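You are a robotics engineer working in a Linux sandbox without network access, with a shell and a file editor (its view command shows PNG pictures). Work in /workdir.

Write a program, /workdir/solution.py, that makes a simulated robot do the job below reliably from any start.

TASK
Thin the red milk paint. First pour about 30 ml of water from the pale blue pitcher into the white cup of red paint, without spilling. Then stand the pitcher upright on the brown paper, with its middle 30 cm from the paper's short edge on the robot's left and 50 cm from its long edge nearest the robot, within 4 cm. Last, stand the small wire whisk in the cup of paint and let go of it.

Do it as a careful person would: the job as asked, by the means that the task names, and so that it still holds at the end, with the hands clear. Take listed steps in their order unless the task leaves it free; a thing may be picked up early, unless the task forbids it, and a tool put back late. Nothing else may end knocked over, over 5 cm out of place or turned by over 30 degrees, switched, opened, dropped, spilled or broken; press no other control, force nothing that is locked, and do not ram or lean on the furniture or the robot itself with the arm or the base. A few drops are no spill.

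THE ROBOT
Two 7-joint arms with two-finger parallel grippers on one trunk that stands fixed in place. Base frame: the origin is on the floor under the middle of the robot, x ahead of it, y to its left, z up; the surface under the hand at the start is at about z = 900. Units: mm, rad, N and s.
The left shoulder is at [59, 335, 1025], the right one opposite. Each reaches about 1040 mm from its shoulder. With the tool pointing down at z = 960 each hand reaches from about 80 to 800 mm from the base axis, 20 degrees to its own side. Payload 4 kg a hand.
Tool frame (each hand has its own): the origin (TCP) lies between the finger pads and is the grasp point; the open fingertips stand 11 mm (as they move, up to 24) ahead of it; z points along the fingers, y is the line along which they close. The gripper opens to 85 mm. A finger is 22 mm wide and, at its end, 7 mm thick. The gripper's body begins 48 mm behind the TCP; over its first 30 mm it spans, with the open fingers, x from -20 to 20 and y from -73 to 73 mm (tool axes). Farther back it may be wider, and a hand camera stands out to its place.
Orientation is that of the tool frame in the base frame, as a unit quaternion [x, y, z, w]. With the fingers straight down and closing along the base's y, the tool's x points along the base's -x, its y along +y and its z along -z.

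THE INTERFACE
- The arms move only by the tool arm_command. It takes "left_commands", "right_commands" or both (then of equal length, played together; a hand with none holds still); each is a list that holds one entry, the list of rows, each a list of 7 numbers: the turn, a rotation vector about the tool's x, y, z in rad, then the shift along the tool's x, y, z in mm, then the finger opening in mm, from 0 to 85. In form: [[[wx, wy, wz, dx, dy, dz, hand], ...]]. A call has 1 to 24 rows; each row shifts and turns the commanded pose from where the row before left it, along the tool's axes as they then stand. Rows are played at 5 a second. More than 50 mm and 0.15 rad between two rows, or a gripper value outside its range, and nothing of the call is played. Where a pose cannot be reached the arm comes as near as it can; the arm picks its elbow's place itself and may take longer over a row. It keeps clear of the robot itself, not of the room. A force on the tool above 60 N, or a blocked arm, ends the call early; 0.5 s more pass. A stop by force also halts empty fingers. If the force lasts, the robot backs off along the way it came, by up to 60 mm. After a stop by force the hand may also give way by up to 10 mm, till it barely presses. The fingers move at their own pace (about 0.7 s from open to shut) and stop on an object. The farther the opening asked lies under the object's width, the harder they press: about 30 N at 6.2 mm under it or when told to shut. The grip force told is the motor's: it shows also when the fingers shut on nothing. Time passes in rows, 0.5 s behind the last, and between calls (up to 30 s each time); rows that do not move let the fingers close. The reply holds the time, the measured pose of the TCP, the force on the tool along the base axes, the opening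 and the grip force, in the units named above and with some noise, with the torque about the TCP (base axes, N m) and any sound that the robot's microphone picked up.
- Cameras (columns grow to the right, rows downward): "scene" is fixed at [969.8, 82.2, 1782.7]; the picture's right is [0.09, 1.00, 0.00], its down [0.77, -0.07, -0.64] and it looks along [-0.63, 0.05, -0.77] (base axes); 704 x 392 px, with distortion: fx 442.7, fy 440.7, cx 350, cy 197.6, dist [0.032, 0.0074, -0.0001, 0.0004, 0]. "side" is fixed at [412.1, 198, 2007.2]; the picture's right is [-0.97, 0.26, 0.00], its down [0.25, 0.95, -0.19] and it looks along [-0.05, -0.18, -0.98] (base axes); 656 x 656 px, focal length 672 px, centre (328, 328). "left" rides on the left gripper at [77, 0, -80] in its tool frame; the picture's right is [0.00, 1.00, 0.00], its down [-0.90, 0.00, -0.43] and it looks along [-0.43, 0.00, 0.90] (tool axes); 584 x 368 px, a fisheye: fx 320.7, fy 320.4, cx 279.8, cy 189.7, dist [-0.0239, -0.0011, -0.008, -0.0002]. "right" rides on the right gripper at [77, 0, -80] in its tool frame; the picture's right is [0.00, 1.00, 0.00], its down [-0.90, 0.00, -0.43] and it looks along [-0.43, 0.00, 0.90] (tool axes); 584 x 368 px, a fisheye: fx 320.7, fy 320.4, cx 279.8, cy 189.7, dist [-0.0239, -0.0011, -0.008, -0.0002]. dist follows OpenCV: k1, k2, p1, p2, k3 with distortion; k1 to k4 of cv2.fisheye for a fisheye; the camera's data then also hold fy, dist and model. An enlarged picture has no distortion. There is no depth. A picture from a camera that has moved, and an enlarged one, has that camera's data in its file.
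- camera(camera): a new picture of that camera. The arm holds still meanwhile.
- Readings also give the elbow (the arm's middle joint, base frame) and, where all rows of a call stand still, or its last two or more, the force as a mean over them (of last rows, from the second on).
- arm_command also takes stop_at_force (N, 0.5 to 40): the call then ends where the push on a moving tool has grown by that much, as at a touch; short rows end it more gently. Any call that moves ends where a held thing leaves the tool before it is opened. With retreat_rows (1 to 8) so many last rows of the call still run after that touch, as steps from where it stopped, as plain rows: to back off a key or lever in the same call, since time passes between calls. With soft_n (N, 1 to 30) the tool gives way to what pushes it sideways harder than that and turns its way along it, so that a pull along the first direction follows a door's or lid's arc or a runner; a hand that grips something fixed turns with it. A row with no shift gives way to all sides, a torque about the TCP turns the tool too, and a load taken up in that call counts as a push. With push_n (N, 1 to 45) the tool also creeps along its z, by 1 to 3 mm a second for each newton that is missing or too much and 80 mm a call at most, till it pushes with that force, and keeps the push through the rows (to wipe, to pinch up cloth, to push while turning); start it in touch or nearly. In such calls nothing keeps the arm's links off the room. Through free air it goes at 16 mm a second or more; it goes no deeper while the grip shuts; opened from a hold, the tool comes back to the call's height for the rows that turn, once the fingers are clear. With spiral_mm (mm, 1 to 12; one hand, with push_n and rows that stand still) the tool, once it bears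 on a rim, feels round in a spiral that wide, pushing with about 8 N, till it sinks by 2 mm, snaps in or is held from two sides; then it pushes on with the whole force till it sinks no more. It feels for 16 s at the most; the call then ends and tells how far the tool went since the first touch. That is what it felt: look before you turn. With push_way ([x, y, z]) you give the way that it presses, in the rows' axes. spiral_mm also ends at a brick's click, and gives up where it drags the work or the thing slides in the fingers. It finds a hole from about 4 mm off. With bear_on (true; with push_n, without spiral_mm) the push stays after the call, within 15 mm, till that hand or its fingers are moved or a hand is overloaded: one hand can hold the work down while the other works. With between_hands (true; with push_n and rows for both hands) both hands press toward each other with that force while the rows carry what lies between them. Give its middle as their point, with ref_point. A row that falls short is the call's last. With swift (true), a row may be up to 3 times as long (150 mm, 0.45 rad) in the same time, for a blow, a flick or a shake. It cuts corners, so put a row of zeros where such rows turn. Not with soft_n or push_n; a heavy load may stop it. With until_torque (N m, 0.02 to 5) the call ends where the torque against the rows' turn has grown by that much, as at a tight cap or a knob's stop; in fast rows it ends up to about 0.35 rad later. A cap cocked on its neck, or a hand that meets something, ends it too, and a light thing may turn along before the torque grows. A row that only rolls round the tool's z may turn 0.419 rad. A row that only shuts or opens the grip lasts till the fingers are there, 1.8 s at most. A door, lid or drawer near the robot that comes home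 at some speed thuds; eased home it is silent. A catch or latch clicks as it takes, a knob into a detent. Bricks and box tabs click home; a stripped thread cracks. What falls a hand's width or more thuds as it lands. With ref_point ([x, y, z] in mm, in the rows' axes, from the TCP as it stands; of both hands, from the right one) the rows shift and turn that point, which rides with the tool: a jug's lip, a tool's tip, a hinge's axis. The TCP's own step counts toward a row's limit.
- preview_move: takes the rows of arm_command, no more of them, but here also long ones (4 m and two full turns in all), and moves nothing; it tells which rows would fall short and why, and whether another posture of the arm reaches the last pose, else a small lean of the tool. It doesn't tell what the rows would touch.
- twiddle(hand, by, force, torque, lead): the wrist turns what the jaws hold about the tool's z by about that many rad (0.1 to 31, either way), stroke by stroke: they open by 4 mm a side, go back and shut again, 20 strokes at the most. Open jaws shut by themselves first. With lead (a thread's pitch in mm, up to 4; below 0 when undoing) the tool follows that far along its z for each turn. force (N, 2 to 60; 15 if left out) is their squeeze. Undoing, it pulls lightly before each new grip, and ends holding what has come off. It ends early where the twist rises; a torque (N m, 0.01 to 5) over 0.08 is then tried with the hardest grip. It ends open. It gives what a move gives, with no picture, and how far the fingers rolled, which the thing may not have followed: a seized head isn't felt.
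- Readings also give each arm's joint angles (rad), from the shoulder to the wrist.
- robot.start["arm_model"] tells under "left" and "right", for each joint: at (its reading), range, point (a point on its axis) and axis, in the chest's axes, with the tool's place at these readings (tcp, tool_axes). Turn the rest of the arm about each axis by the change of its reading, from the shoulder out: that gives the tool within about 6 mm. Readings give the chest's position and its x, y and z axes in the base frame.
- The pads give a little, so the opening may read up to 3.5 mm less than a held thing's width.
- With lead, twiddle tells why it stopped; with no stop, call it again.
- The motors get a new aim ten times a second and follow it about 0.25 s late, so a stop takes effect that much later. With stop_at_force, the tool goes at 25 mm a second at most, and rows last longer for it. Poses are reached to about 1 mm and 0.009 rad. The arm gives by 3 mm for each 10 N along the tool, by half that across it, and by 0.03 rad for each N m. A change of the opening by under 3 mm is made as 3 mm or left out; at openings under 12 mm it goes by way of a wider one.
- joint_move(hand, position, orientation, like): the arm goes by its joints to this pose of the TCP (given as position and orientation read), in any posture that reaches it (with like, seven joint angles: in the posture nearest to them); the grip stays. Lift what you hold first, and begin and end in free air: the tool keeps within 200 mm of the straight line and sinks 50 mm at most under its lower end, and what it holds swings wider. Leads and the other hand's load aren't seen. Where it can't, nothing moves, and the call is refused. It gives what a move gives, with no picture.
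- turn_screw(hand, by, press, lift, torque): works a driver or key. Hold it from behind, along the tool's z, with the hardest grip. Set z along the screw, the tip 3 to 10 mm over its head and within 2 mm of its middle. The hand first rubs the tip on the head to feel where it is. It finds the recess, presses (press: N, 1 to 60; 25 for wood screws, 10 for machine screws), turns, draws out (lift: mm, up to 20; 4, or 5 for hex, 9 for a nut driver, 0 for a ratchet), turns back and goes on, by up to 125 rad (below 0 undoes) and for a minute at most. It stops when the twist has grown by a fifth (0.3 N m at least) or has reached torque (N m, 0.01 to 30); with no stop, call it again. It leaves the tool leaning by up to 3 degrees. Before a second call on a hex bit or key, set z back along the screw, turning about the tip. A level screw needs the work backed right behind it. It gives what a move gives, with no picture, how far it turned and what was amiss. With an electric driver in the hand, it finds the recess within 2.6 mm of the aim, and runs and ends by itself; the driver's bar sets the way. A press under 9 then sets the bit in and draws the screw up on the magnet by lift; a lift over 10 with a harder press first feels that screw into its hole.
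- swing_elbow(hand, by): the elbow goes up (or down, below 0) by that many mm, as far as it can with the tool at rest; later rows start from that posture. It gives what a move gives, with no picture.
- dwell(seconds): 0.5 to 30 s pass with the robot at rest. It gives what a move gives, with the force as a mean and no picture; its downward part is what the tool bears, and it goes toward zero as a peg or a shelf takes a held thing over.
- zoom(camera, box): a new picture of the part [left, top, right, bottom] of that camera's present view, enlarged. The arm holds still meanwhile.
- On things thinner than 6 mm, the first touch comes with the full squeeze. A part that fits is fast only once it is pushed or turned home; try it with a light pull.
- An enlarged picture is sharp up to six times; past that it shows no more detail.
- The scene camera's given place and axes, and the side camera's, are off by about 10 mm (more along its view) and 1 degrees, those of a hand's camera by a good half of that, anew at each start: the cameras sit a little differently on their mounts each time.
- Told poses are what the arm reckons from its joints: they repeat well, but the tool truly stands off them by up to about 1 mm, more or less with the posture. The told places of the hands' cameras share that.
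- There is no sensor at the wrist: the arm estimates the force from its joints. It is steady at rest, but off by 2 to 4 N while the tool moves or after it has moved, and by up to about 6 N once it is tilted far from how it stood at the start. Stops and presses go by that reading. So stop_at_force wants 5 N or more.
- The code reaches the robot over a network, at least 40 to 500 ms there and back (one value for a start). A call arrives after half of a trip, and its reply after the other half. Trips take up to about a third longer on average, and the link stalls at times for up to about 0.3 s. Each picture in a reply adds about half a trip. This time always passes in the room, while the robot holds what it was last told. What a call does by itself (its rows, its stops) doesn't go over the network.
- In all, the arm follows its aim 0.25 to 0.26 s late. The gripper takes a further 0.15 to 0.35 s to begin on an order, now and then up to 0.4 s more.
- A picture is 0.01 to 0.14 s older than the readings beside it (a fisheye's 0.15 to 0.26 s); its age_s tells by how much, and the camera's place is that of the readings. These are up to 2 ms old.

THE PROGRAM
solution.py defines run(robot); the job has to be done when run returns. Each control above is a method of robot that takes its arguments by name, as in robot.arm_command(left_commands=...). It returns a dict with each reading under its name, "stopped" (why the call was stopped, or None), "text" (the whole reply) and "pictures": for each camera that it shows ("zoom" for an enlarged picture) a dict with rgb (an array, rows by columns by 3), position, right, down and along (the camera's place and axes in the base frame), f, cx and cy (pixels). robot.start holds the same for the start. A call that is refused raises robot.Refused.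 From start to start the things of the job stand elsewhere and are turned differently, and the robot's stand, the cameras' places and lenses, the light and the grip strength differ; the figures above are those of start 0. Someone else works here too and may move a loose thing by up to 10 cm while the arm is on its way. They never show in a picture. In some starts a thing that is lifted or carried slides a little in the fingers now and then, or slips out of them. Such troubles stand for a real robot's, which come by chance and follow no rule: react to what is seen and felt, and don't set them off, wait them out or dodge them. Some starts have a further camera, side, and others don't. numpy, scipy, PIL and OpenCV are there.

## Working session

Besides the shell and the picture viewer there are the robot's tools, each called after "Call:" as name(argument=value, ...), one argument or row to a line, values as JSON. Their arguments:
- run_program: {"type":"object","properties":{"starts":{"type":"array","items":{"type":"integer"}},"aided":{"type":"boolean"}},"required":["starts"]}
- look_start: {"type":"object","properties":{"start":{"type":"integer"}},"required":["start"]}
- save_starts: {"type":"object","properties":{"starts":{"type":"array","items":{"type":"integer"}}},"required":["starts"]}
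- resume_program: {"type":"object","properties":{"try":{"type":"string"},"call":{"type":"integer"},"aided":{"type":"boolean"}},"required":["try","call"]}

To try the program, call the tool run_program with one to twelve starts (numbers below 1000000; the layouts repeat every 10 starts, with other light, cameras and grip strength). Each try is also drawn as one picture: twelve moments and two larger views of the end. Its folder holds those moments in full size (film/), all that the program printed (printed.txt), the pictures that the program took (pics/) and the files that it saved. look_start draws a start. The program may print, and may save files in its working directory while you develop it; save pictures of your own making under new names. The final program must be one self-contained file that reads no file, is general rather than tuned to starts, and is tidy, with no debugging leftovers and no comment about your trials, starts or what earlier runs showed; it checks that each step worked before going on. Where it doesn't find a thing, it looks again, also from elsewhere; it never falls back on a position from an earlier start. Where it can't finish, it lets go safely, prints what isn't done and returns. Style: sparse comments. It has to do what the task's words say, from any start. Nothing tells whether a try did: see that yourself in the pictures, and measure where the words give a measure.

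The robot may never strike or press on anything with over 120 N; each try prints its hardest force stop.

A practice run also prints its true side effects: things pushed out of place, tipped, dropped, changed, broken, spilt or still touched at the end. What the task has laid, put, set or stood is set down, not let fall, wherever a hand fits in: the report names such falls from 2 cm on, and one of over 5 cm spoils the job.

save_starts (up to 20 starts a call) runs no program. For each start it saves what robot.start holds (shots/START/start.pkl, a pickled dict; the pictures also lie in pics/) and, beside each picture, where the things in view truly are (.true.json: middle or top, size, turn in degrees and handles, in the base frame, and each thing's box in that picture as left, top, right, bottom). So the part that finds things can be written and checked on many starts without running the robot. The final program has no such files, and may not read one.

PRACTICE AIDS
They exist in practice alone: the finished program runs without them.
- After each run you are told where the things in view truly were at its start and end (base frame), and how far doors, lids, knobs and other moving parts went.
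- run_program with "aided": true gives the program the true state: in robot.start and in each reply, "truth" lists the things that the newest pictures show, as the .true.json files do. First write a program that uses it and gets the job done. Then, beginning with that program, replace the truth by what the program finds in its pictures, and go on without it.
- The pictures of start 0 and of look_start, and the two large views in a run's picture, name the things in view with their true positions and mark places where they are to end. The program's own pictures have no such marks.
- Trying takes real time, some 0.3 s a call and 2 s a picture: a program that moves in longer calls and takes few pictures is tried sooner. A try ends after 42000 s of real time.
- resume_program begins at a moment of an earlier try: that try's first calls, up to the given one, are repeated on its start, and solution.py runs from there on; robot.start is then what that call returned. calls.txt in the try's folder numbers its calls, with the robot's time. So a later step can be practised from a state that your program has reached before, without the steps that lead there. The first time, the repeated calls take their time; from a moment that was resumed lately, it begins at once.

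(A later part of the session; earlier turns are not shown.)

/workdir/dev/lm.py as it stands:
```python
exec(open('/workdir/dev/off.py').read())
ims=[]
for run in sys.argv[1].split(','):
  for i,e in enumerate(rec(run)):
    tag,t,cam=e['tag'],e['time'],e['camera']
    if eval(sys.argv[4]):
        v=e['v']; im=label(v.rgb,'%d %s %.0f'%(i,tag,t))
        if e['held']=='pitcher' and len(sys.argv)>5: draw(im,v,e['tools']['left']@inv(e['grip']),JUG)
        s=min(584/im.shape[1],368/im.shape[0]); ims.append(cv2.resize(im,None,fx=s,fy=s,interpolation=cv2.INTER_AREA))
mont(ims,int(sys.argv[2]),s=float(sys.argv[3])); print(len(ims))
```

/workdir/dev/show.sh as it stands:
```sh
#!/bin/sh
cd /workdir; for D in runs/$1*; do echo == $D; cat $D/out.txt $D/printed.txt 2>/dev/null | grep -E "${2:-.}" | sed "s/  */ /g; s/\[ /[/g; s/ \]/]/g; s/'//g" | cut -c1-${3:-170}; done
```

Call:
run_program(
  starts=[110,111,112,113,114,115,116,117,118,119],
  aided=true,
)

```text
start 110: the program did not end by itself; ended at 47 s after 22 calls; force stops 0; side effects: none; picture: runs/030_start110/film.png
truly, at the start (base frame, mm): pale blue pitcher middle [627.0, 249.0, 978.0], turned 99.0 degrees; paint cup middle [358.0, -216.0, 938.0], turned -148.0 degrees; papered table top top [540.0, -350.0, 900.0], turned -90.0 degrees; mini whisk middle [316.0, -49.0, 912.0], turned -6.0 degrees; white mixing cup middle [280.0, 545.0, 938.0], turned -90.0 degrees; kitchen scale tare button middle [238.0, 679.0, 919.0], slid to -0.0 (shut 0.0, open 2.0); bottle cap middle [326.0, 273.0, 1030.0], turned -28.0 degrees; powder spoon middle [475.0, 650.0, 909.0], turned -87.0 degrees; kitchen scale middle [320.0, 740.0, 909.0], turned -86.0 degrees; two-inch paint brush middle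 [405.0, 7.0, 907.0], turned 4.0 degrees; yellow mixing cup middle [580.0, 550.0, 938.0], turned -90.0 degrees; bonding agent bottle middle [326.0, 273.0, 967.0], turned -28.0 degrees; kraft paper sheet middle [534.0, -366.0, 900.0], its own corners [[172.0, 361.0, 900.0], [165.0, -1089.0, 900.0], [887.0, -1094.0, 900.0], [888.0, 385.0, 900.0]], 100% lying open; powder tub middle [590.0, 760.0, 943.0], turned -55.0 degrees; mixer switch middle [424.0, 872.0, 933.0], slid to 0.0 (shut 0.0, open 12.0); cordless paint mixer middle [423.0, 872.0, 915.0], turned -90.0 degrees
truly, at the end (base frame, mm): pale blue pitcher middle [627.0, 249.0, 978.0], turned 99.0 degrees; paint cup middle [358.0, -216.0, 938.0], turned -148.0 degrees; papered table top top [540.0, -350.0, 900.0], turned -90.0 degrees; mini whisk middle [316.0, -49.0, 912.0], turned -6.0 degrees; bottle cap middle [326.0, 273.0, 1030.0], turned -28.0 degrees; bonding agent bottle middle [326.0, 273.0, 967.0], turned -28.0 degrees; white mixing cup middle [280.0, 545.0, 938.0], turned -90.0 degrees; half-painted board middle [504.0, -475.0, 910.0], turned -21.0 degrees; used measuring scoop middle [356.0, 181.0, 918.0], turned -90.0 degrees; kraft paper sheet middle [534.0, -366.0, 900.0], its own corners [[172.0, 361.0, 900.0], [165.0, -1089.0, 900.0], [887.0, -1094.0, 900.0], [888.0, 385.0, 900.0]], 100% lying open; kitchen scale tare button middle [238.0, 679.0, 919.0], slid to -0.0 (shut 0.0, open 2.0); powder spoon middle [475.0, 650.0, 909.0], turned -87.0 degrees; yellow mixing cup middle [580.0, 550.0, 938.0], turned -90.0 degrees
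truly, parts that move: kitchen scale tare button slides from 0 (shut) to 2 (open) mm: -0 at the start, -0 to -0 on the way, -0 at the end; mixer switch slides from 0 (shut) to 12 (open) mm: 0 at the start, 0 to 0 on the way, 0 at the end

start 111: the program ran to its end; ended at 277 s after 171 calls; force stops 0; side effects: spilled 5 ml, which were soaked up; picture: runs/030_start111/film.png
truly, at the start (base frame, mm): pale blue pitcher middle [510.0, 370.0, 978.0], turned 89.0 degrees; paint cup middle [502.0, -71.0, 938.0], turned -75.0 degrees; papered table top top [540.0, -300.0, 900.0], turned -90.0 degrees; mini whisk middle [316.0, 1.0, 912.0], turned -6.0 degrees; bottle cap middle [326.0, 323.0, 1030.0], turned -28.0 degrees; bonding agent bottle middle [326.0, 323.0, 967.0], turned -28.0 degrees; used measuring scoop middle [356.0, 231.0, 918.0], turned -90.0 degrees; two-inch paint brush middle [405.0, 57.0, 907.0], turned 4.0 degrees; kraft paper sheet middle [534.0, -316.0, 900.0], its own corners [[172.0, 411.0, 900.0], [165.0, -1039.0, 900.0], [887.0, -1044.0, 900.0], [888.0, 435.0, 900.0]], 100% lying open
truly, at the end (base frame, mm): pale blue pitcher middle [662.0, 117.0, 978.0], turned 172.0 degrees; paint cup middle [501.0, -73.0, 938.0], turned -75.0 degrees; papered table top top [540.0, -300.0, 900.0], turned -90.0 degrees; mini whisk middle [525.0, -68.0, 960.0], turned -167.0 degrees; bottle cap middle [326.0, 323.0, 1030.0], turned -28.0 degrees; bonding agent bottle middle [326.0, 323.0, 967.0], turned -28.0 degrees; white mixing cup middle [280.0, 595.0, 938.0], turned -90.0 degrees; used measuring scoop middle [356.0, 231.0, 918.0], turned -90.0 degrees; half-painted board middle [504.0, -425.0, 910.0], turned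 -21.0 degrees; kraft paper sheet middle [534.0, -316.0, 900.0], its own corners [[172.0, 411.0, 900.0], [165.0, -1039.0, 900.0], [887.0, -1044.0, 900.0], [888.0, 435.0, 900.0]], 100% lying open; wax lump middle [339.0, -697.0, 906.0], turned -90.0 degrees

start 112: the program ran to its end; ended at 305 s after 181 calls; force stops 0; side effects: spilled 7 ml, which were soaked up; picture: runs/030_start112/film.png
truly, at the start (base frame, mm): pale blue pitcher middle [535.0, 141.0, 978.0], turned -105.0 degrees; paint cup middle [521.0, -184.0, 938.0], turned 108.0 degrees; papered table top top [540.0, -400.0, 900.0], turned -90.0 degrees; mini whisk middle [316.0, -99.0, 912.0], turned -6.0 degrees; bottle cap middle [326.0, 223.0, 1030.0], turned -28.0 degrees; bonding agent bottle middle [326.0, 223.0, 967.0], turned -28.0 degrees; used measuring scoop middle [356.0, 131.0, 918.0], turned -90.0 degrees; two-inch paint brush middle [405.0, -43.0, 907.0], turned 4.0 degrees; kraft paper sheet middle [534.0, -416.0, 900.0], its own corners [[172.0, 311.0, 900.0], [165.0, -1139.0, 900.0], [887.0, -1144.0, 900.0], [888.0, 335.0, 900.0]], 100% lying open
truly, at the end (base frame, mm): pale blue pitcher middle [661.0, 25.0, 978.0], turned -154.0 degrees; paint cup middle [521.0, -183.0, 938.0], turned 108.0 degrees; papered table top top [540.0, -400.0, 900.0], turned -90.0 degrees; mini whisk middle [542.0, -170.0, 960.0], turned -134.0 degrees; bottle cap middle [326.0, 223.0, 1030.0], turned -28.0 degrees; white mixing cup middle [280.0, 495.0, 938.0], turned -90.0 degrees; bonding agent bottle middle [326.0, 223.0, 967.0], turned -28.0 degrees; kitchen scale tare button middle [238.0, 629.0, 919.0], slid to -0.0 (shut 0.0, open 2.0); half-painted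 board middle [504.0, -524.0, 910.0], turned -21.0 degrees; kraft paper sheet middle [534.0, -416.0, 900.0], its own corners [[172.0, 311.0, 900.0], [165.0, -1139.0, 900.0], [887.0, -1144.0, 900.0], [888.0, 335.0, 900.0]], 100% lying open; yellow mixing cup middle [580.0, 500.0, 938.0], turned -90.0 degrees; kitchen scale middle [320.0, 690.0, 909.0], turned -86.0 degrees; used measuring scoop middle [356.0, 131.0, 918.0], turned -90.0 degrees
truly, parts that move: kitchen scale tare button slides from 0 (shut) to 2 (open) mm: -0 at the start, -0 to -0 on the way, -0 at the end

start 113: the program did not end by itself; ended at 49 s after 22 calls; force stops 0; side effects: none; picture: runs/030_start113/film.png
truly, at the start (base frame, mm): pale blue pitcher middle [673.0, 237.0, 978.0], turned -136.0 degrees; paint cup middle [195.0, -198.0, 938.0], turned 92.0 degrees; papered table top top [540.0, -400.0, 900.0], turned -90.0 degrees; mini whisk middle [316.0, -99.0, 912.0], turned -6.0 degrees; white mixing cup middle [280.0, 495.0, 938.0], turned -90.0 degrees; kitchen scale tare button middle [238.0, 629.0, 919.0], slid to -0.0 (shut 0.0, open 2.0); powder spoon middle [475.0, 600.0, 909.0], turned -87.0 degrees; kitchen scale middle [320.0, 690.0, 909.0], turned -86.0 degrees; two-inch paint brush middle [405.0, -43.0, 907.0], turned 4.0 degrees; bottle cap middle [326.0, 223.0, 1030.0], turned -28.0 degrees; yellow mixing cup middle [580.0, 500.0, 938.0], turned -90.0 degrees; mixer switch middle [424.0, 822.0, 933.0], slid to 0.0 (shut 0.0, open 12.0); bonding agent bottle middle [326.0, 223.0, 967.0], turned -28.0 degrees; powder tub middle [590.0, 710.0, 943.0], turned -55.0 degrees; cordless paint mixer middle [423.0, 822.0, 915.0], turned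 -90.0 degrees; used measuring scoop middle [356.0, 131.0, 918.0], turned -90.0 degrees
truly, at the end (base frame, mm): pale blue pitcher middle [673.0, 237.0, 978.0], turned -136.0 degrees; paint cup middle [195.0, -198.0, 938.0], turned 92.0 degrees; papered table top top [540.0, -400.0, 900.0], turned -90.0 degrees; mini whisk middle [316.0, -99.0, 912.0], turned -6.0 degrees; bottle cap middle [326.0, 223.0, 1030.0], turned -28.0 degrees; white mixing cup middle [280.0, 495.0, 938.0], turned -90.0 degrees; bonding agent bottle middle [326.0, 223.0, 967.0], turned -28.0 degrees; kitchen scale tare button middle [238.0, 629.0, 919.0], slid to -0.0 (shut 0.0, open 2.0); half-painted board middle [504.0, -524.0, 910.0], turned -21.0 degrees; powder spoon middle [475.0, 600.0, 909.0], turned -87.0 degrees; kraft paper sheet middle [534.0, -416.0, 900.0], its own corners [[172.0, 311.0, 900.0], [165.0, -1139.0, 900.0], [887.0, -1144.0, 900.0], [888.0, 335.0, 900.0]], 100% lying open; yellow mixing cup middle [580.0, 500.0, 938.0], turned -90.0 degrees; kitchen scale middle [320.0, 690.0, 909.0], turned -86.0 degrees; used measuring scoop middle [356.0, 131.0, 918.0], turned -90.0 degrees
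truly, parts that move: kitchen scale tare button slides from 0 (shut) to 2 (open) mm: -0 at the start, -0 to -0 on the way, -0 at the end; mixer switch slides from 0 (shut) to 12 (open) mm: 0 at the start, 0 to 0 on the way, 0 at the end

start 114: the program ran to its end; ended at 720 s after 395 calls; force stops 0; side effects: spilled 11 ml, which were soaked up; picture: runs/030_start114/film.png
truly, at the start (base frame, mm): pale blue pitcher middle [568.0, 288.0, 978.0], turned 160.0 degrees; paint cup middle [498.0, -144.0, 938.0], turned 154.0 degrees; papered table top top [540.0, -300.0, 900.0], turned -90.0 degrees; mini whisk middle [316.0, 1.0, 912.0], turned -6.0 degrees; white mixing cup middle [280.0, 595.0, 938.0], turned -90.0 degrees; bottle cap middle [326.0, 323.0, 1030.0], turned -28.0 degrees; kitchen scale tare button middle [238.0, 729.0, 919.0], slid to -0.0 (shut 0.0, open 2.0); two-inch paint brush middle [405.0, 57.0, 907.0], turned 4.0 degrees; powder spoon middle [475.0, 700.0, 909.0], turned -87.0 degrees; kitchen scale middle [320.0, 790.0, 909.0], turned -86.0 degrees; bonding agent bottle middle [326.0, 323.0, 967.0], turned -28.0 degrees; yellow mixing cup middle [580.0, 600.0, 938.0], turned -90.0 degrees; kraft paper sheet middle [534.0, -316.0, 900.0], its own corners [[172.0, 411.0, 900.0], [165.0, -1039.0, 900.0], [887.0, -1044.0, 900.0], [888.0, 435.0, 900.0]], 100% lying open; used measuring scoop middle [356.0, 231.0, 918.0], turned -90.0 degrees; mixer switch middle [424.0, 922.0, 933.0], slid to 0.0 (shut 0.0, open 12.0); powder tub middle [590.0, 810.0, 943.0], turned -55.0 degrees
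truly, at the end (base frame, mm): pale blue pitcher middle [661.0, 128.0, 978.0], turned -140.0 degrees; paint cup middle [497.0, -145.0, 938.0], turned 152.0 degrees; papered table top top [540.0, -300.0, 900.0], turned -90.0 degrees; mini whisk middle [316.0, 1.0, 912.0], turned -6.0 degrees; bottle cap middle [325.0, 322.0, 1030.0], turned -28.0 degrees; bonding agent bottle middle [325.0, 322.0, 967.0], turned -28.0 degrees; white mixing cup middle [280.0, 595.0, 938.0], turned -90.0 degrees; used measuring scoop middle [356.0, 231.0, 918.0], turned -90.0 degrees; half-painted board middle [504.0, -424.0, 910.0], turned -21.0 degrees; kraft paper sheet middle [534.0, -316.0, 900.0], its own corners [[172.0, 411.0, 900.0], [165.0, -1039.0, 900.0], [887.0, -1044.0, 900.0], [888.0, 435.0, 900.0]], 100% lying open; wax lump middle [339.0, -697.0, 906.0], turned -90.0 degrees
truly, parts that move: kitchen scale tare button slides from 0 (shut) to 2 (open) mm: -0 at the start, -0 to -0 on the way, -0 at the end; mixer switch slides from 0 (shut) to 12 (open) mm: 0 at the start, 0 to 0 on the way, 0 at the end

start 115: the program ran to its end; ended at 338 s after 180 calls; force stops 0; side effects: spilled 5 ml, which were soaked up; picture: runs/030_start115/film.png
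truly, at the start (base frame, mm): pale blue pitcher middle [552.0, 197.0, 978.0], turned 75.0 degrees; paint cup middle [357.0, -229.0, 938.0], turned -89.0 degrees; papered table top top [540.0, -350.0, 900.0], turned -90.0 degrees; mini whisk middle [316.0, -49.0, 912.0], turned -6.0 degrees; bottle cap middle [326.0, 273.0, 1030.0], turned -28.0 degrees; used measuring scoop middle [356.0, 181.0, 918.0], turned -90.0 degrees; bonding agent bottle middle [326.0, 273.0, 967.0], turned -28.0 degrees; two-inch paint brush middle [405.0, 7.0, 907.0], turned 4.0 degrees; kraft paper sheet middle [534.0, -366.0, 900.0], its own corners [[172.0, 361.0, 900.0], [165.0, -1089.0, 900.0], [887.0, -1094.0, 900.0], [888.0, 385.0, 900.0]], 100% lying open; half-painted board middle [504.0, -474.0, 910.0], turned -21.0 degrees
truly, at the end (base frame, mm): pale blue pitcher middle [662.0, 74.0, 978.0], turned -177.0 degrees; paint cup middle [357.0, -226.0, 938.0], turned -88.0 degrees; papered table top top [540.0, -350.0, 900.0], turned -90.0 degrees; mini whisk middle [337.0, -212.0, 959.0], turned -33.0 degrees; bottle cap middle [326.0, 273.0, 1030.0], turned -28.0 degrees; bonding agent bottle middle [326.0, 273.0, 967.0], turned -28.0 degrees; white mixing cup middle [280.0, 545.0, 938.0], turned -90.0 degrees; half-painted board middle [504.0, -474.0, 910.0], turned -21.0 degrees; used measuring scoop middle [356.0, 181.0, 918.0], turned -90.0 degrees; kraft paper sheet middle [534.0, -366.0, 900.0], its own corners [[172.0, 361.0, 900.0], [165.0, -1089.0, 900.0], [887.0, -1094.0, 900.0], [888.0, 385.0, 900.0]], 100% lying open; kitchen scale tare button middle [238.0, 679.0, 919.0], slid to -0.0 (shut 0.0, open 2.0)
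truly, parts that move: kitchen scale tare button slides from 0 (shut) to 2 (open) mm: -0 at the start, -0 to -0 on the way, -0 at the end

start 116: the program ran to its end; ended at 239 s after 183 calls; force stops 0; side effects: none; picture: runs/030_start116/film.png
truly, at the start (base frame, mm): pale blue pitcher middle [621.0, 328.0, 978.0], turned 39.0 degrees; paint cup middle [225.0, -186.0, 938.0], turned -66.0 degrees; papered table top top [540.0, -350.0, 900.0], turned -90.0 degrees; mini whisk middle [316.0, -49.0, 912.0], turned -6.0 degrees; white mixing cup middle [280.0, 545.0, 938.0], turned -90.0 degrees; kitchen scale tare button middle [238.0, 679.0, 919.0], slid to -0.0 (shut 0.0, open 2.0); two-inch paint brush middle [405.0, 7.0, 907.0], turned 4.0 degrees; kitchen scale middle [320.0, 740.0, 909.0], turned -86.0 degrees; bottle cap middle [326.0, 273.0, 1030.0], turned -28.0 degrees; powder spoon middle [475.0, 650.0, 909.0], turned -87.0 degrees; yellow mixing cup middle [580.0, 550.0, 938.0], turned -90.0 degrees; bonding agent bottle middle [326.0, 273.0, 967.0], turned -28.0 degrees; kraft paper sheet middle [534.0, -366.0, 900.0], its own corners [[172.0, 361.0, 900.0], [165.0, -1089.0, 900.0], [887.0, -1094.0, 900.0], [888.0, 385.0, 900.0]], 100% lying open; mixer switch middle [424.0, 872.0, 933.0], slid to 0.0 (shut 0.0, open 12.0); powder tub middle [590.0, 760.0, 943.0], turned -55.0 degrees; cordless paint mixer middle [423.0, 872.0, 915.0], turned -90.0 degrees
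truly, at the end (base frame, mm): pale blue pitcher middle [645.0, 75.0, 978.0], turned 17.0 degrees; paint cup middle [227.0, -186.0, 938.0], turned -67.0 degrees; papered table top top [540.0, -350.0, 900.0], turned -90.0 degrees; mini whisk middle [202.0, -189.0, 960.0], turned 14.0 degrees; bottle cap middle [326.0, 273.0, 1030.0], turned -28.0 degrees; bonding agent bottle middle [326.0, 273.0, 967.0], turned -28.0 degrees; white mixing cup middle [280.0, 545.0, 938.0], turned -90.0 degrees; half-painted board middle [504.0, -475.0, 910.0], turned -21.0 degrees; used measuring scoop middle [356.0, 181.0, 918.0], turned -90.0 degrees; kraft paper sheet middle [534.0, -366.0, 900.0], its own corners [[172.0, 360.0, 900.0], [165.0, -1089.0, 900.0], [887.0, -1094.0, 900.0], [888.0, 385.0, 900.0]], 100% lying open; powder spoon middle [475.0, 650.0, 909.0], turned -87.0 degrees; yellow mixing cup middle [580.0, 550.0, 938.0], turned -90.0 degrees
truly, parts that move: kitchen scale tare button slides from 0 (shut) to 2 (open) mm: -0 at the start, -0 to -0 on the way, -0 at the end; mixer switch slides from 0 (shut) to 12 (open) mm: 0 at the start, 0 to 0 on the way, 0 at the end

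start 117: the program ran to its end; ended at 407 s after 210 calls; force stops 0; side effects: none; picture: runs/030_start117/film.png
truly, at the start (base frame, mm): pale blue pitcher middle [745.0, 215.0, 978.0], turned -170.0 degrees; paint cup middle [247.0, -120.0, 938.0], turned 138.0 degrees; papered table top top [590.0, -300.0, 900.0], turned -90.0 degrees; mini whisk middle [366.0, 1.0, 912.0], turned -6.0 degrees; bottle cap middle [376.0, 323.0, 1030.0], turned -28.0 degrees; bonding agent bottle middle [376.0, 323.0, 967.0], turned -28.0 degrees; used measuring scoop middle [406.0, 231.0, 918.0], turned -90.0 degrees; two-inch paint brush middle [455.0, 57.0, 907.0], turned 4.0 degrees; kraft paper sheet middle [584.0, -316.0, 900.0], its own corners [[222.0, 411.0, 900.0], [215.0, -1039.0, 900.0], [937.0, -1044.0, 900.0], [938.0, 435.0, 900.0]], 100% lying open; half-painted board middle [554.0, -425.0, 910.0], turned -21.0 degrees
truly, at the end (base frame, mm): pale blue pitcher middle [699.0, 120.0, 978.0], turned 166.0 degrees; paint cup middle [247.0, -120.0, 938.0], turned 138.0 degrees; papered table top top [590.0, -300.0, 900.0], turned -90.0 degrees; mini whisk middle [223.0, -125.0, 960.0], turned 13.0 degrees; bottle cap middle [376.0, 323.0, 1030.0], turned -28.0 degrees; bonding agent bottle middle [376.0, 323.0, 967.0], turned -28.0 degrees; white mixing cup middle [330.0, 595.0, 938.0], turned -90.0 degrees; used measuring scoop middle [406.0, 231.0, 918.0], turned -90.0 degrees; half-painted board middle [554.0, -425.0, 910.0], turned -21.0 degrees; wax lump middle [389.0, -697.0, 906.0], turned -90.0 degrees; kitchen scale tare button middle [288.0, 729.0, 919.0], slid to -0.0 (shut 0.0, open 2.0)
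truly, parts that move: kitchen scale tare button slides from 0 (shut) to 2 (open) mm: -0 at the start, -0 to -0 on the way, -0 at the end

start 118: the program ran to its end; ended at 314 s after 198 calls; force stops 0; side effects: spilled 6 ml, which were soaked up; picture: runs/030_start118/film.png
truly, at the start (base frame, mm): pale blue pitcher middle [647.0, 269.0, 978.0], turned -70.0 degrees; paint cup middle [291.0, -153.0, 938.0], turned 99.0 degrees; papered table top top [540.0, -300.0, 900.0], turned -90.0 degrees; mini whisk middle [316.0, 1.0, 912.0], turned -6.0 degrees; white mixing cup middle [280.0, 595.0, 938.0], turned -90.0 degrees; bottle cap middle [326.0, 322.0, 1030.0], turned -28.0 degrees; kitchen scale tare button middle [238.0, 729.0, 919.0], slid to -0.0 (shut 0.0, open 2.0); two-inch paint brush middle [405.0, 57.0, 907.0], turned 4.0 degrees; powder spoon middle [475.0, 700.0, 909.0], turned -87.0 degrees; bonding agent bottle middle [326.0, 323.0, 967.0], turned -28.0 degrees; kitchen scale middle [320.0, 790.0, 909.0], turned -86.0 degrees; yellow mixing cup middle [580.0, 600.0, 938.0], turned -90.0 degrees; kraft paper sheet middle [534.0, -316.0, 900.0], its own corners [[172.0, 411.0, 900.0], [165.0, -1039.0, 900.0], [887.0, -1044.0, 900.0], [888.0, 435.0, 900.0]], 100% lying open; used measuring scoop middle [356.0, 231.0, 918.0], turned -90.0 degrees; mixer switch middle [424.0, 922.0, 933.0], slid to 0.0 (shut 0.0, open 12.0); powder tub middle [590.0, 810.0, 943.0], turned -55.0 degrees
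truly, at the end (base frame, mm): pale blue pitcher middle [652.0, 116.0, 978.0], turned 40.0 degrees; paint cup middle [291.0, -153.0, 938.0], turned 99.0 degrees; papered table top top [540.0, -300.0, 900.0], turned -90.0 degrees; mini whisk middle [268.0, -147.0, 960.0], turned -13.0 degrees; bottle cap middle [326.0, 323.0, 1030.0], turned -28.0 degrees; bonding agent bottle middle [326.0, 323.0, 967.0], turned -28.0 degrees; white mixing cup middle [280.0, 595.0, 938.0], turned -90.0 degrees; used measuring scoop middle [356.0, 231.0, 918.0], turned -90.0 degrees; half-painted board middle [504.0, -425.0, 910.0], turned -21.0 degrees; kraft paper sheet middle [534.0, -316.0, 900.0], its own corners [[172.0, 411.0, 900.0], [165.0, -1039.0, 900.0], [887.0, -1044.0, 900.0], [888.0, 435.0, 900.0]], 100% lying open; wax lump middle [339.0, -697.0, 906.0], turned -90.0 degrees
truly, parts that move: kitchen scale tare button slides from 0 (shut) to 2 (open) mm: -0 at the start, -0 to -0 on the way, -0 at the end; mixer switch slides from 0 (shut) to 12 (open) mm: 0 at the start, 0 to 0 on the way, 0 at the end

start 119: the program ran to its end; ended at 273 s after 193 calls; force stops 0; side effects: spilled 5 ml, which were soaked up; picture: runs/030_start119/film.png
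truly, at the start (base frame, mm): pale blue pitcher middle [562.0, 248.0, 978.0], turned -61.0 degrees; paint cup middle [524.0, -175.0, 938.0], turned -102.0 degrees; papered table top top [540.0, -400.0, 900.0], turned -90.0 degrees; mini whisk middle [316.0, -99.0, 912.0], turned -6.0 degrees; white mixing cup middle [280.0, 495.0, 938.0], turned -90.0 degrees; kitchen scale tare button middle [238.0, 629.0, 919.0], slid to -0.0 (shut 0.0, open 2.0); kitchen scale middle [320.0, 690.0, 909.0], turned -86.0 degrees; powder spoon middle [475.0, 600.0, 909.0], turned -87.0 degrees; two-inch paint brush middle [405.0, -43.0, 907.0], turned 4.0 degrees; yellow mixing cup middle [580.0, 500.0, 938.0], turned -90.0 degrees; bottle cap middle [326.0, 223.0, 1030.0], turned -28.0 degrees; mixer switch middle [424.0, 822.0, 933.0], slid to 0.0 (shut 0.0, open 12.0); cordless paint mixer middle [423.0, 822.0, 915.0], turned -90.0 degrees; powder tub middle [590.0, 710.0, 943.0], turned -55.0 degrees; bonding agent bottle middle [326.0, 223.0, 967.0], turned -28.0 degrees; used measuring scoop middle [356.0, 131.0, 918.0], turned -90.0 degrees
truly, at the end (base frame, mm): pale blue pitcher middle [657.0, 32.0, 978.0], turned -122.0 degrees; paint cup middle [525.0, -176.0, 938.0], turned -103.0 degrees; papered table top top [540.0, -400.0, 900.0], turned -90.0 degrees; mini whisk middle [544.0, -161.0, 960.0], turned -137.0 degrees; bottle cap middle [326.0, 223.0, 1030.0], turned -28.0 degrees; white mixing cup middle [280.0, 495.0, 938.0], turned -90.0 degrees; bonding agent bottle middle [326.0, 223.0, 967.0], turned -28.0 degrees; kitchen scale tare button middle [238.0, 629.0, 919.0], slid to -0.0 (shut 0.0, open 2.0); powder spoon middle [475.0, 600.0, 909.0], turned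 -87.0 degrees; half-painted board middle [504.0, -525.0, 910.0], turned -21.0 degrees; kraft paper sheet middle [534.0, -416.0, 900.0], its own corners [[172.0, 310.0, 900.0], [165.0, -1139.0, 900.0], [887.0, -1144.0, 900.0], [888.0, 335.0, 900.0]], 100% lying open; kitchen scale middle [320.0, 690.0, 909.0], turned -86.0 degrees; yellow mixing cup middle [580.0, 500.0, 938.0], turned -90.0 degrees; used measuring scoop middle [356.0, 131.0, 918.0], turned -90.0 degrees
truly, parts that move: kitchen scale tare button slides from 0 (shut) to 2 (open) mm: -0 at the start, -0 to -0 on the way, -0 at the end; mixer switch slides from 0 (shut) to 12 (open) mm: 0 at the start, 0 to 0 on the way, 0 at the end
```

```bash
cd /workdir; for s in 110 113; do cat runs/030_start$s/out.txt runs/030_start$s/printed.txt; tail -2 runs/030_start$s/calls.txt | cut -c1-200; ls -la runs/030_start$s; done; for s in 111 112 114 115 116 117 118 119; do echo == $s; grep gauge runs/030_start$s/out.txt | awk '{printf "%s:%s%s ", $4,$6,($7=="True"?"":"!")} END {print ""}' | awk '{n=split($0,a," "); for(i=(n>16?n-15:1);i<=n;i++) printf "%s ",a[i]; print ""}'; grep -E 'Done|Stopped|end real|Trying|Could' runs/030_start$s/out.txt | sort | uniq -c; done
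```

```text
 46.9 survey 9 pitcher err [-1.3 -0.9  0. ] yaw 0.2 tilt 0.0/0 cup err [ 1.2 -0.5] tilt 0 whisk err [1. 0.] tilt 4 [663.  68. 900.]
21 44.7 s camera
22 46.9 s joint_move
total 1188
drwxr-xr-x  4 agent agent    4096 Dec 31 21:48 .
drwxr-xr-x 81 agent agent    4096 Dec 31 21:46 ..
-rw-r--r--  1 agent agent     414 Jan  1  1970 calls.txt
drwxr-xr-x  2 agent agent    4096 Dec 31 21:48 film
-rw-r--r--  1 agent agent 1108386 Jan  1  1970 film.png
-rw-r--r--  1 agent agent     132 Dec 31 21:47 out.txt
drwxr-xr-x  2 agent agent    4096 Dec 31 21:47 pics
-rw-r--r--  1 agent agent       0 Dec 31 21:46 printed.txt
-rw-r--r--  1 agent agent   78161 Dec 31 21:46 solution.py
 48.9 survey 9 pitcher err [-0.8 -2.2  0. ] yaw -0.2 tilt 0.0/0 cup err [-2.8  0.5] tilt 0 whisk err [-2.3  1.6] tilt 4 [658.  23. 900.]
 48.9 holds -136 [-40] [-0.15]
21 46.8 s camera
22 48.9 s joint_move
total 1244
drwxr-xr-x  4 agent agent    4096 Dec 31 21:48 .
drwxr-xr-x 81 agent agent    4096 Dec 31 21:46 ..
-rw-r--r--  1 agent agent     414 Jan  1  1970 calls.txt
drwxr-xr-x  2 agent agent    4096 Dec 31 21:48 film
-rw-r--r--  1 agent agent 1167184 Jan  1  1970 film.png
-rw-r--r--  1 agent agent     168 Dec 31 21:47 out.txt
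drwxr-xr-x  2 agent agent    4096 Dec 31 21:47 pics
-rw-r--r--  1 agent agent       0 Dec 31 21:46 printed.txt
-rw-r--r--  1 agent agent   78161 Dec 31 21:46 solution.py
== 111
54.1:-0.7 54.9:-0.7 55.8:-0.7 56.2:-0.7 57.2:-0.7 58.2:-0.7 58.9:-0.7 59.7:-0.7 60.5:-0.7 61.3:-0.7 62.0:-0.7 63.1:-9.7! 63.0:-5.5! 63.8:-1.4 65.2:9.7 66.6:26.9 
      1 276.7 end real 30.8 min
      1 Done, with about 27 ml poured.
== 112
56.4:-1.4 57.1:-1.4 57.8:-1.4 58.8:-1.4 59.4:-1.4 60.4:-1.4 61.1:-1.4 61.9:-1.4 62.6:-11.7! 62.6:-0.7 63.4:-4.8! 63.4:-3.5 64.1:-0.7 65.0:5.5 65.0:15.9 66.2:29.7 
      1 304.6 end real 38.6 min
      1 Done, with about 30 ml poured.
== 114
59.7:0.7 60.6:0.7 61.3:0.0 62.1:-0.7 62.7:0.0 63.7:0.0 64.5:0.0 65.1:-0.7 66.0:-0.7 66.7:-0.7 67.8:-0.7 68.4:0.0 69.6:-4.1! 69.6:3.5 70.7:14.5 72.1:31.7 
      1 720.1 end real 48.9 min
      1 Stopped: the whisk is not in the hand. Not done: stand the whisk in the cup.
      1 Trying again: the pitcher is not in the hand.
      2 Trying again: the pitcher slid in the fingers.
      7 Trying again: the whisk is not in the hand.
== 115
59.0:0.0 59.4:0.0 60.4:0.0 61.5:0.0 62.2:0.0 62.8:0.7 63.5:0.0 64.6:0.0 65.5:0.0 66.2:-4.8! 66.2:-2.8 66.9:-2.8 67.8:-0.7 68.6:2.8 68.6:12.4 69.9:31.1 
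      1 338.2 end real 34.9 min
      1 Done, with about 31 ml poured.
== 116
60.8:-0.7 61.6:0.7 62.3:-9.7! 62.3:-0.7 63.0:-9.0! 63.0:-0.7 63.9:0.0 64.9:-0.7 65.7:0.0 66.5:-6.2! 66.5:-2.8 67.3:-1.4 68.3:0.7 68.8:5.5 68.8:19.3 69.7:31.7 
      1 239.2 end real 28.6 min
      1 Done, with about 32 ml poured.
== 117
59.6:0.0 60.3:0.0 61.1:0.0 61.9:1.4 62.9:0.7 63.6:0.7 64.3:-11.0! 64.3:0.0 65.0:-6.2! 65.2:0.0 66.0:-5.5! 66.0:0.0 66.7:0.7 67.5:5.5 67.4:15.9 68.7:32.4 
      1 407.3 end real 40.4 min
      1 Done, with about 32 ml poured.
== 118
55.4:-1.4 56.2:-1.4 56.9:-1.4 57.9:-1.4 58.4:-1.4 59.4:-1.4 60.1:-1.4 60.8:-1.4 61.9:-1.4 62.6:-1.4 63.4:-1.4 64.1:-2.1 65.1:2.1! 64.9:-9.7! 65.5:-2.1 67.1:27.6! 
      1 313.7 end real 37.2 min
      1 Done, with about 29 ml poured.
== 119
61.1:0.0 61.8:0.0 62.8:0.0 63.6:0.0 64.2:0.0 65.0:0.0 65.7:0.0 66.8:0.0 67.4:0.0 68.1:0.0 68.9:-4.8! 68.9:-2.8 69.8:-1.4 70.4:3.5 70.4:15.9 71.7:30.4 
      1 273.4 end real 30.4 min
      1 Done, with about 30 ml poured.
```

```bash
cd /workdir; ls runs/030_start112/film runs/030_start112/pics | head -40; ls runs/030_start112/pics | wc -l; dev/show.sh 030_start114 'grip|travel|STOP|Trying|way |search|Stopped|REF|SOUND|whisk|Could|Fz' 130 | grep -v gauge | awk 'NR<70'
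```

```text
runs/030_start112/film:
00_0s.png
01_28s.png
02_50s.png
03_74s.png
04_90s.png
05_121s.png
06_145s.png
07_170s.png
08_200s.png
09_225s.png
10_265s.png
11_305s.png

runs/030_start112/pics:
000_left.json
000_left.png
000_right.json
000_right.png
000_scene.json
000_scene.png
000_side.json
000_side.png
004_left.json
004_left.png
006_left.json
006_left.png
009_left.json
009_left.png
011_left.json
011_left.png
017_right.json
017_right.png
019_right.json
019_right.png
022_right.json
022_right.png
024_right.json
024_right.png
027_right.json
138
== runs/030_start114
 43.2 survey 9 pitcher err [-0.9 -2.7 0.] yaw 0.5 tilt 0.0/0 cup err [1.1 -0.7] tilt 0 whisk err [1.1 -0.4] tilt 4 [662. 121. 900.
 68.2 travel right {index: 53.0, bearing: -100, ease: 1.0, cost: 0.74}
 75.2 Fz -0.5 z 990.2 arm_command right_commands
 76.0 Fz -0.5 z 989.2 arm_command right_commands
 76.8 Fz 1.6 z 988.1 arm_command right_commands
 77.7 Fz 3.5 z 987.2 arm_command right_commands
 78.6 Fz 6.9 z 986.8 arm_command right_commands
 80.3 Fz 12.5 z 986.3 arm_command right_commands
 82.0 Fz 19.2 z 985.5 arm_command right_commands
 99.2 travel left {index: 5.0, yaw: 173, ease: 0.92, cost: 0.25}
110.1 Fz 19.2 z 986.3 arm_command left_commands
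111.7 grip err [-0.1 -0.2 1.6] yaw 1.0 tilt 1.3/1 sh [78 79 79 78 80 74] turn [0.3 -0.6 -1.5] mm 3.1 open 58.8 z 18
113.5 way pitcher {yaw: 172, swing: 0.21, ease: 0.89, cost: 0.06} open 58.8
117.1 grip err [0. 0. 1.6] yaw 1.0 tilt 0.9/1 sh [82 81 81 82 81 73] turn [0.2 0.1 -1.8] mm 7.2 open 58.8 z 44
121.2 grip err [0.9 0.7 2.2] yaw 0.3 tilt 28.4/29 sh [85 85 85 86 85 77] turn [0.1 0.2 -3.8] mm 12.3 open 58.8 z 57
125.0 grip err [0.5 0.5 1.9] yaw 0.6 tilt 16.1/16 sh [85 84 85 85 84 77] turn [0.1 -0. -3.9] mm 12.2 open 58.8 z 39
128.2 grip err [0. 0. 1.7] yaw 0.5 tilt 0.1/1 sh [86 86 86 86 86 77] turn [0.1 0.1 -4.] mm 11.9 open 58.8 z 34
131.1 grip err [-0.6 -0.1 1.3] yaw 0.6 tilt 0.3/1 sh [85 85 85 85 85 77] turn [0.1 0. -4.] mm 12.1 open 58.8 z 32
135.8 STOP arm_command stopped in row 8 (left hand): the force on the tool changed by as much as was as
Trying again: the pitcher slid in the fingers.
157.5 travel left {index: 6.0, yaw: -178, ease: 1.0, cost: 0.18}
169.8 grip err [-0.1 -1.2 2.4] yaw 1.1 tilt 1.4/1 sh [81 80 81 85 80 83] turn [-0.3 -1.2 -1.2] mm 3.2 open 59.5 z 24
171.6 way pitcher {yaw: -178, swing: 0.21, ease: 1.0, cost: 0.05} open 59.5
175.2 grip err [-0.2 -2.1 2.3] yaw 1.7 tilt 7.4/6 sh [85 85 85 85 84 86] turn [0.6 -8.3 -3.3] mm 17.3 open 60.8 z 6
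179.4 grip err [-0.5 -1.4 1.9] yaw 1.5 tilt 3.6/3 sh [86 86 86 86 86 86] turn [0.9 -8. -3.4] mm 17.9 open 60.5 z 33
182.6 grip err [0.1 -1.5 2.5] yaw 1.2 tilt 1.3/2 sh [86 86 85 86 85 86] turn [-0.3 -8.5 -3.6] mm 16.9 open 60.5 z 32
185.2 grip err [-0.7 -1. 2.4] yaw 1.3 tilt 1.4/3 sh [86 86 86 86 86 86] turn [0.9 -7.8 -3.4] mm 18.0 open 60.5 z 33
187.5 Fz 18.6 z 985.5 arm_command left_commands
189.6 STOP arm_command stopped in row 7 (left hand): the force on the tool changed by as much as was as
Trying again: the pitcher slid in the fingers.
213.7 travel left {index: 5.0, yaw: 175, ease: 0.81, cost: 0.07}
226.0 grip err [-0. 0.1 1.8] yaw 0.1 tilt 0.5/0 sh [78 75 75 74 74 76] turn [0.1 0.2 -0.7] mm 2.2 open 58.8 z 24
227.9 way pitcher {yaw: 176, swing: 0.0, ease: 0.82, cost: 0.04} open 58.8
231.9 grip err [-0.3 -0.2 1.7] yaw 0.7 tilt 0.3/1 sh [79 77 77 76 76 74] turn [0.3 -0.3 -0.8] mm 1.5 open 58.8 z 32
235.6 grip err [0.3 0.6 1.] yaw 0.1 tilt 28.2/28 sh [77 77 77 77 78 75] turn [0.1 -0.1 -0.5] mm 1.8 open 58.8 z 59
238.8 grip err [0.7 -0.2 1.] yaw 0.6 tilt 38.2/38 sh [77 77 77 78 78 72] turn [0.3 -0.2 -0.6] mm 1.7 open 58.8 z 77
304.4 way pitcher {swing: 0.0, ease: 1.0, cost: 0.19} open 58.5
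308.8 grip err [-0.3 0.8 1.6] yaw 0.0 tilt 20.8/21 sh [81 80 80 81 82 76] turn [-0. -0. -6.8] mm 10.0 open 57.5 z 74
312.3 STOP arm_command stopped in row 8 (left hand): the held thing left the tool; the commanded pose i
324.4 searching pitcher share 0.76
344.5 search pitcher err [-1.2 -1.2 0.] yaw 0.3 tilt 0.0/0
Trying again: the pitcher is not in the hand.
356.6 travel left {index: 2.0, ease: 1.0, cost: 0.27}
370.2 grip err [0.1 -0.8 2.8] yaw -0.3 tilt 1.3/1 sh [81 83 81 84 82 71] turn [-0.9 0.2 1.5] mm 2.2 open 59.2 z 24
372.2 way pitcher {swing: 0.0, ease: 1.0, cost: 0.07} open 59.2
374.8 grip err [-0.4 -0.9 2.3] yaw 0.3 tilt 0.4/0 sh [81 82 82 86 80 72] turn [-1. 0.1 1.4] mm 2.4 open 59.2 z 32
377.4 grip err [0.4 -0.8 3.] yaw 0.2 tilt 0.4/1 sh [82 82 81 84 82 71] turn [-1. 0. 1.5] mm 3.0 open 59.2 z 34
380.8 grip err [0.2 -0.8 2.7] yaw 0.2 tilt 0.1/1 sh [81 81 81 84 82 69] turn [-1. 0.1 1.4] mm 2.4 open 59.2 z 34
385.6 STOP arm_command stopped in row 7 (left hand): the force on the tool changed by as much as was as
400.8 travel left {index: 0.0, handle: 15, roll: 25, ease: 0.31, cost: 0.11}
403.6 confirm whisk err [2.4 0.6] tilt 4 share 0.93
405.1 confirm whisk err [2. 0.7] tilt 4 share 0.94
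408.4 STOP arm_command stopped in row 11 (left hand): the force on the tool changed by as much as was a
418.5 searching whisk share 0.94
431.5 search whisk err [1.1 1.7] tilt 4
Trying again: the whisk is not in the hand.
439.5 travel left {index: 0.0, handle: 15, roll: 25, ease: 0.31, cost: 0.11}
442.4 confirm whisk err [2.6 0.7] tilt 4 share 0.93
443.9 confirm whisk err [1.9 0.7] tilt 4 share 0.94
447.1 STOP arm_command stopped in row 11 (left hand): the force on the tool changed by as much as was a
457.3 searching whisk share 0.94
470.0 search whisk err [1.5 2.1] tilt 4
Trying again: the whisk is not in the hand.
477.9 travel left {index: 0.0, handle: 15, roll: 25, ease: 0.31, cost: 0.11}
480.9 confirm whisk err [2.5 0.3] tilt 4 share 0.93
482.4 confirm whisk err [2.1 0.8] tilt 4 share 0.94
485.6 STOP arm_command stopped in row 11 (left hand): the force on the tool changed by as much as was a
495.7 searching whisk share 0.94
```

View /workdir/runs/030_start112/film.png

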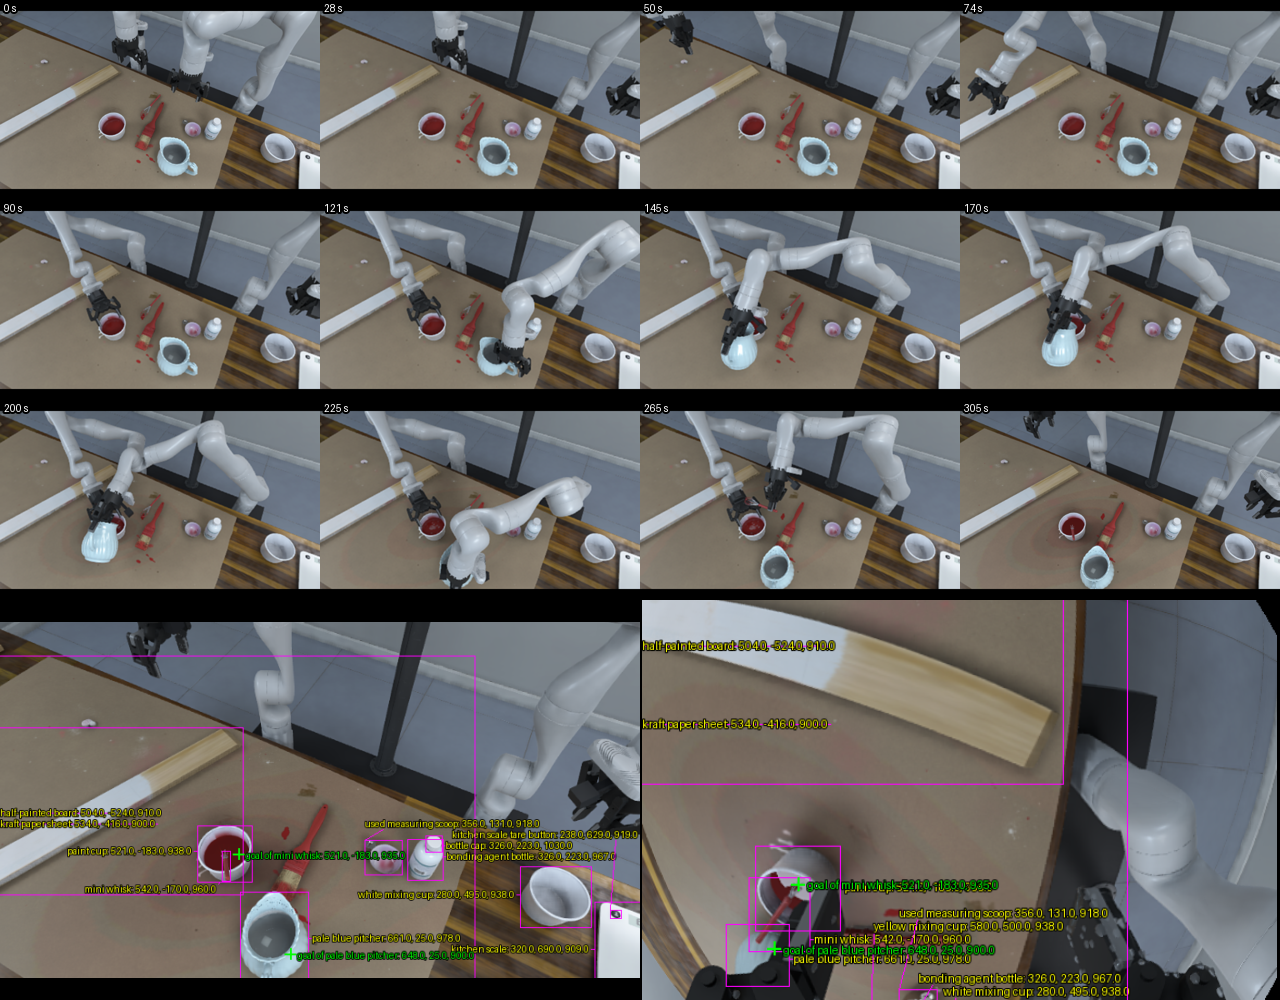

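```bash
cd /workdir; grep -E 'gauge|Fz|STOP' runs/030_start112/out.txt | tail -22 | cut -c1-110; python -W ignore dev/lm.py 030_start112 4 0.66 "tag=='read' and t>179"
```

```text
171.4 gauge tilt 52.3 ml -0.7 True Fz 18 59.2 [521.0, -183.0, 938.0] 0 real 756
172.9 gauge tilt 53.2 ml -0.7 True Fz 19 59.2 [521.0, -183.0, 938.0] 0 real 800
174.2 gauge tilt 53.6 ml -1.4 True Fz 19 59.2 [521.0, -183.0, 938.0] 0 real 833
175.6 gauge tilt 54.6 ml -0.7 True Fz 18 59.2 [521.0, -183.0, 938.0] 0 real 873
176.9 gauge tilt 55.4 ml -1.4 True Fz 19 59.2 [521.0, -183.0, 938.0] 0 real 914
178.2 gauge tilt 56.4 ml -1.4 True Fz 18 59.2 [521.0, -183.0, 938.0] 0 real 948
179.5 gauge tilt 57.1 ml -1.4 True Fz 18 59.2 [521.0, -183.0, 938.0] 0 real 988
180.8 gauge tilt 57.8 ml -1.4 True Fz 18 59.2 [521.0, -183.0, 938.0] 0 real 1028
182.1 gauge tilt 58.8 ml -1.4 True Fz 19 59.2 [521.0, -183.0, 938.0] 0 real 1063
183.4 gauge tilt 59.4 ml -1.4 True Fz 19 59.2 [521.0, -183.0, 938.0] 0 real 1103
184.8 gauge tilt 60.4 ml -1.4 True Fz 18 59.2 [521.0, -183.0, 938.0] 0 real 1130
186.1 gauge tilt 61.1 ml -1.4 True Fz 19 59.2 [521.0, -183.0, 938.0] 0 real 1169
187.4 gauge tilt 61.9 ml -1.4 True Fz 19 59.2 [521.0, -183.0, 938.0] 0 real 1207
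188.7 gauge tilt 62.6 ml -11.7 False Fz 18 59.2 [521.0, -183.0, 938.0] 0 real 1249
191.9 gauge tilt 62.6 ml -0.7 True Fz 19 59.2 [521.0, -183.0, 938.0] 0 real 1400
193.2 gauge tilt 63.4 ml -4.8 False Fz 19 59.2 [521.0, -183.0, 938.0] 0 real 1436
196.3 gauge tilt 63.4 ml -3.5 True Fz 19 59.2 [521.0, -183.0, 938.0] 0 real 1517
197.6 gauge tilt 64.1 ml -0.7 True Fz 18 59.2 [521.0, -183.0, 938.0] 0 real 1557
199.7 gauge tilt 65.0 ml 5.5 True Fz 19 59.2 [521.0, -183.0, 938.0] 0 real 1620
202.8 gauge tilt 65.0 ml 15.9 True Fz 19 59.2 [521.0, -183.0, 938.0] 0 real 1708
206.4 gauge tilt 66.2 ml 29.7 True Fz 19 59.2 [521.0, -183.0, 938.0] 0 real 1817
229.9 STOP arm_command stopped in row 9 (left hand): the force on the tool changed by as much as was as
15
```

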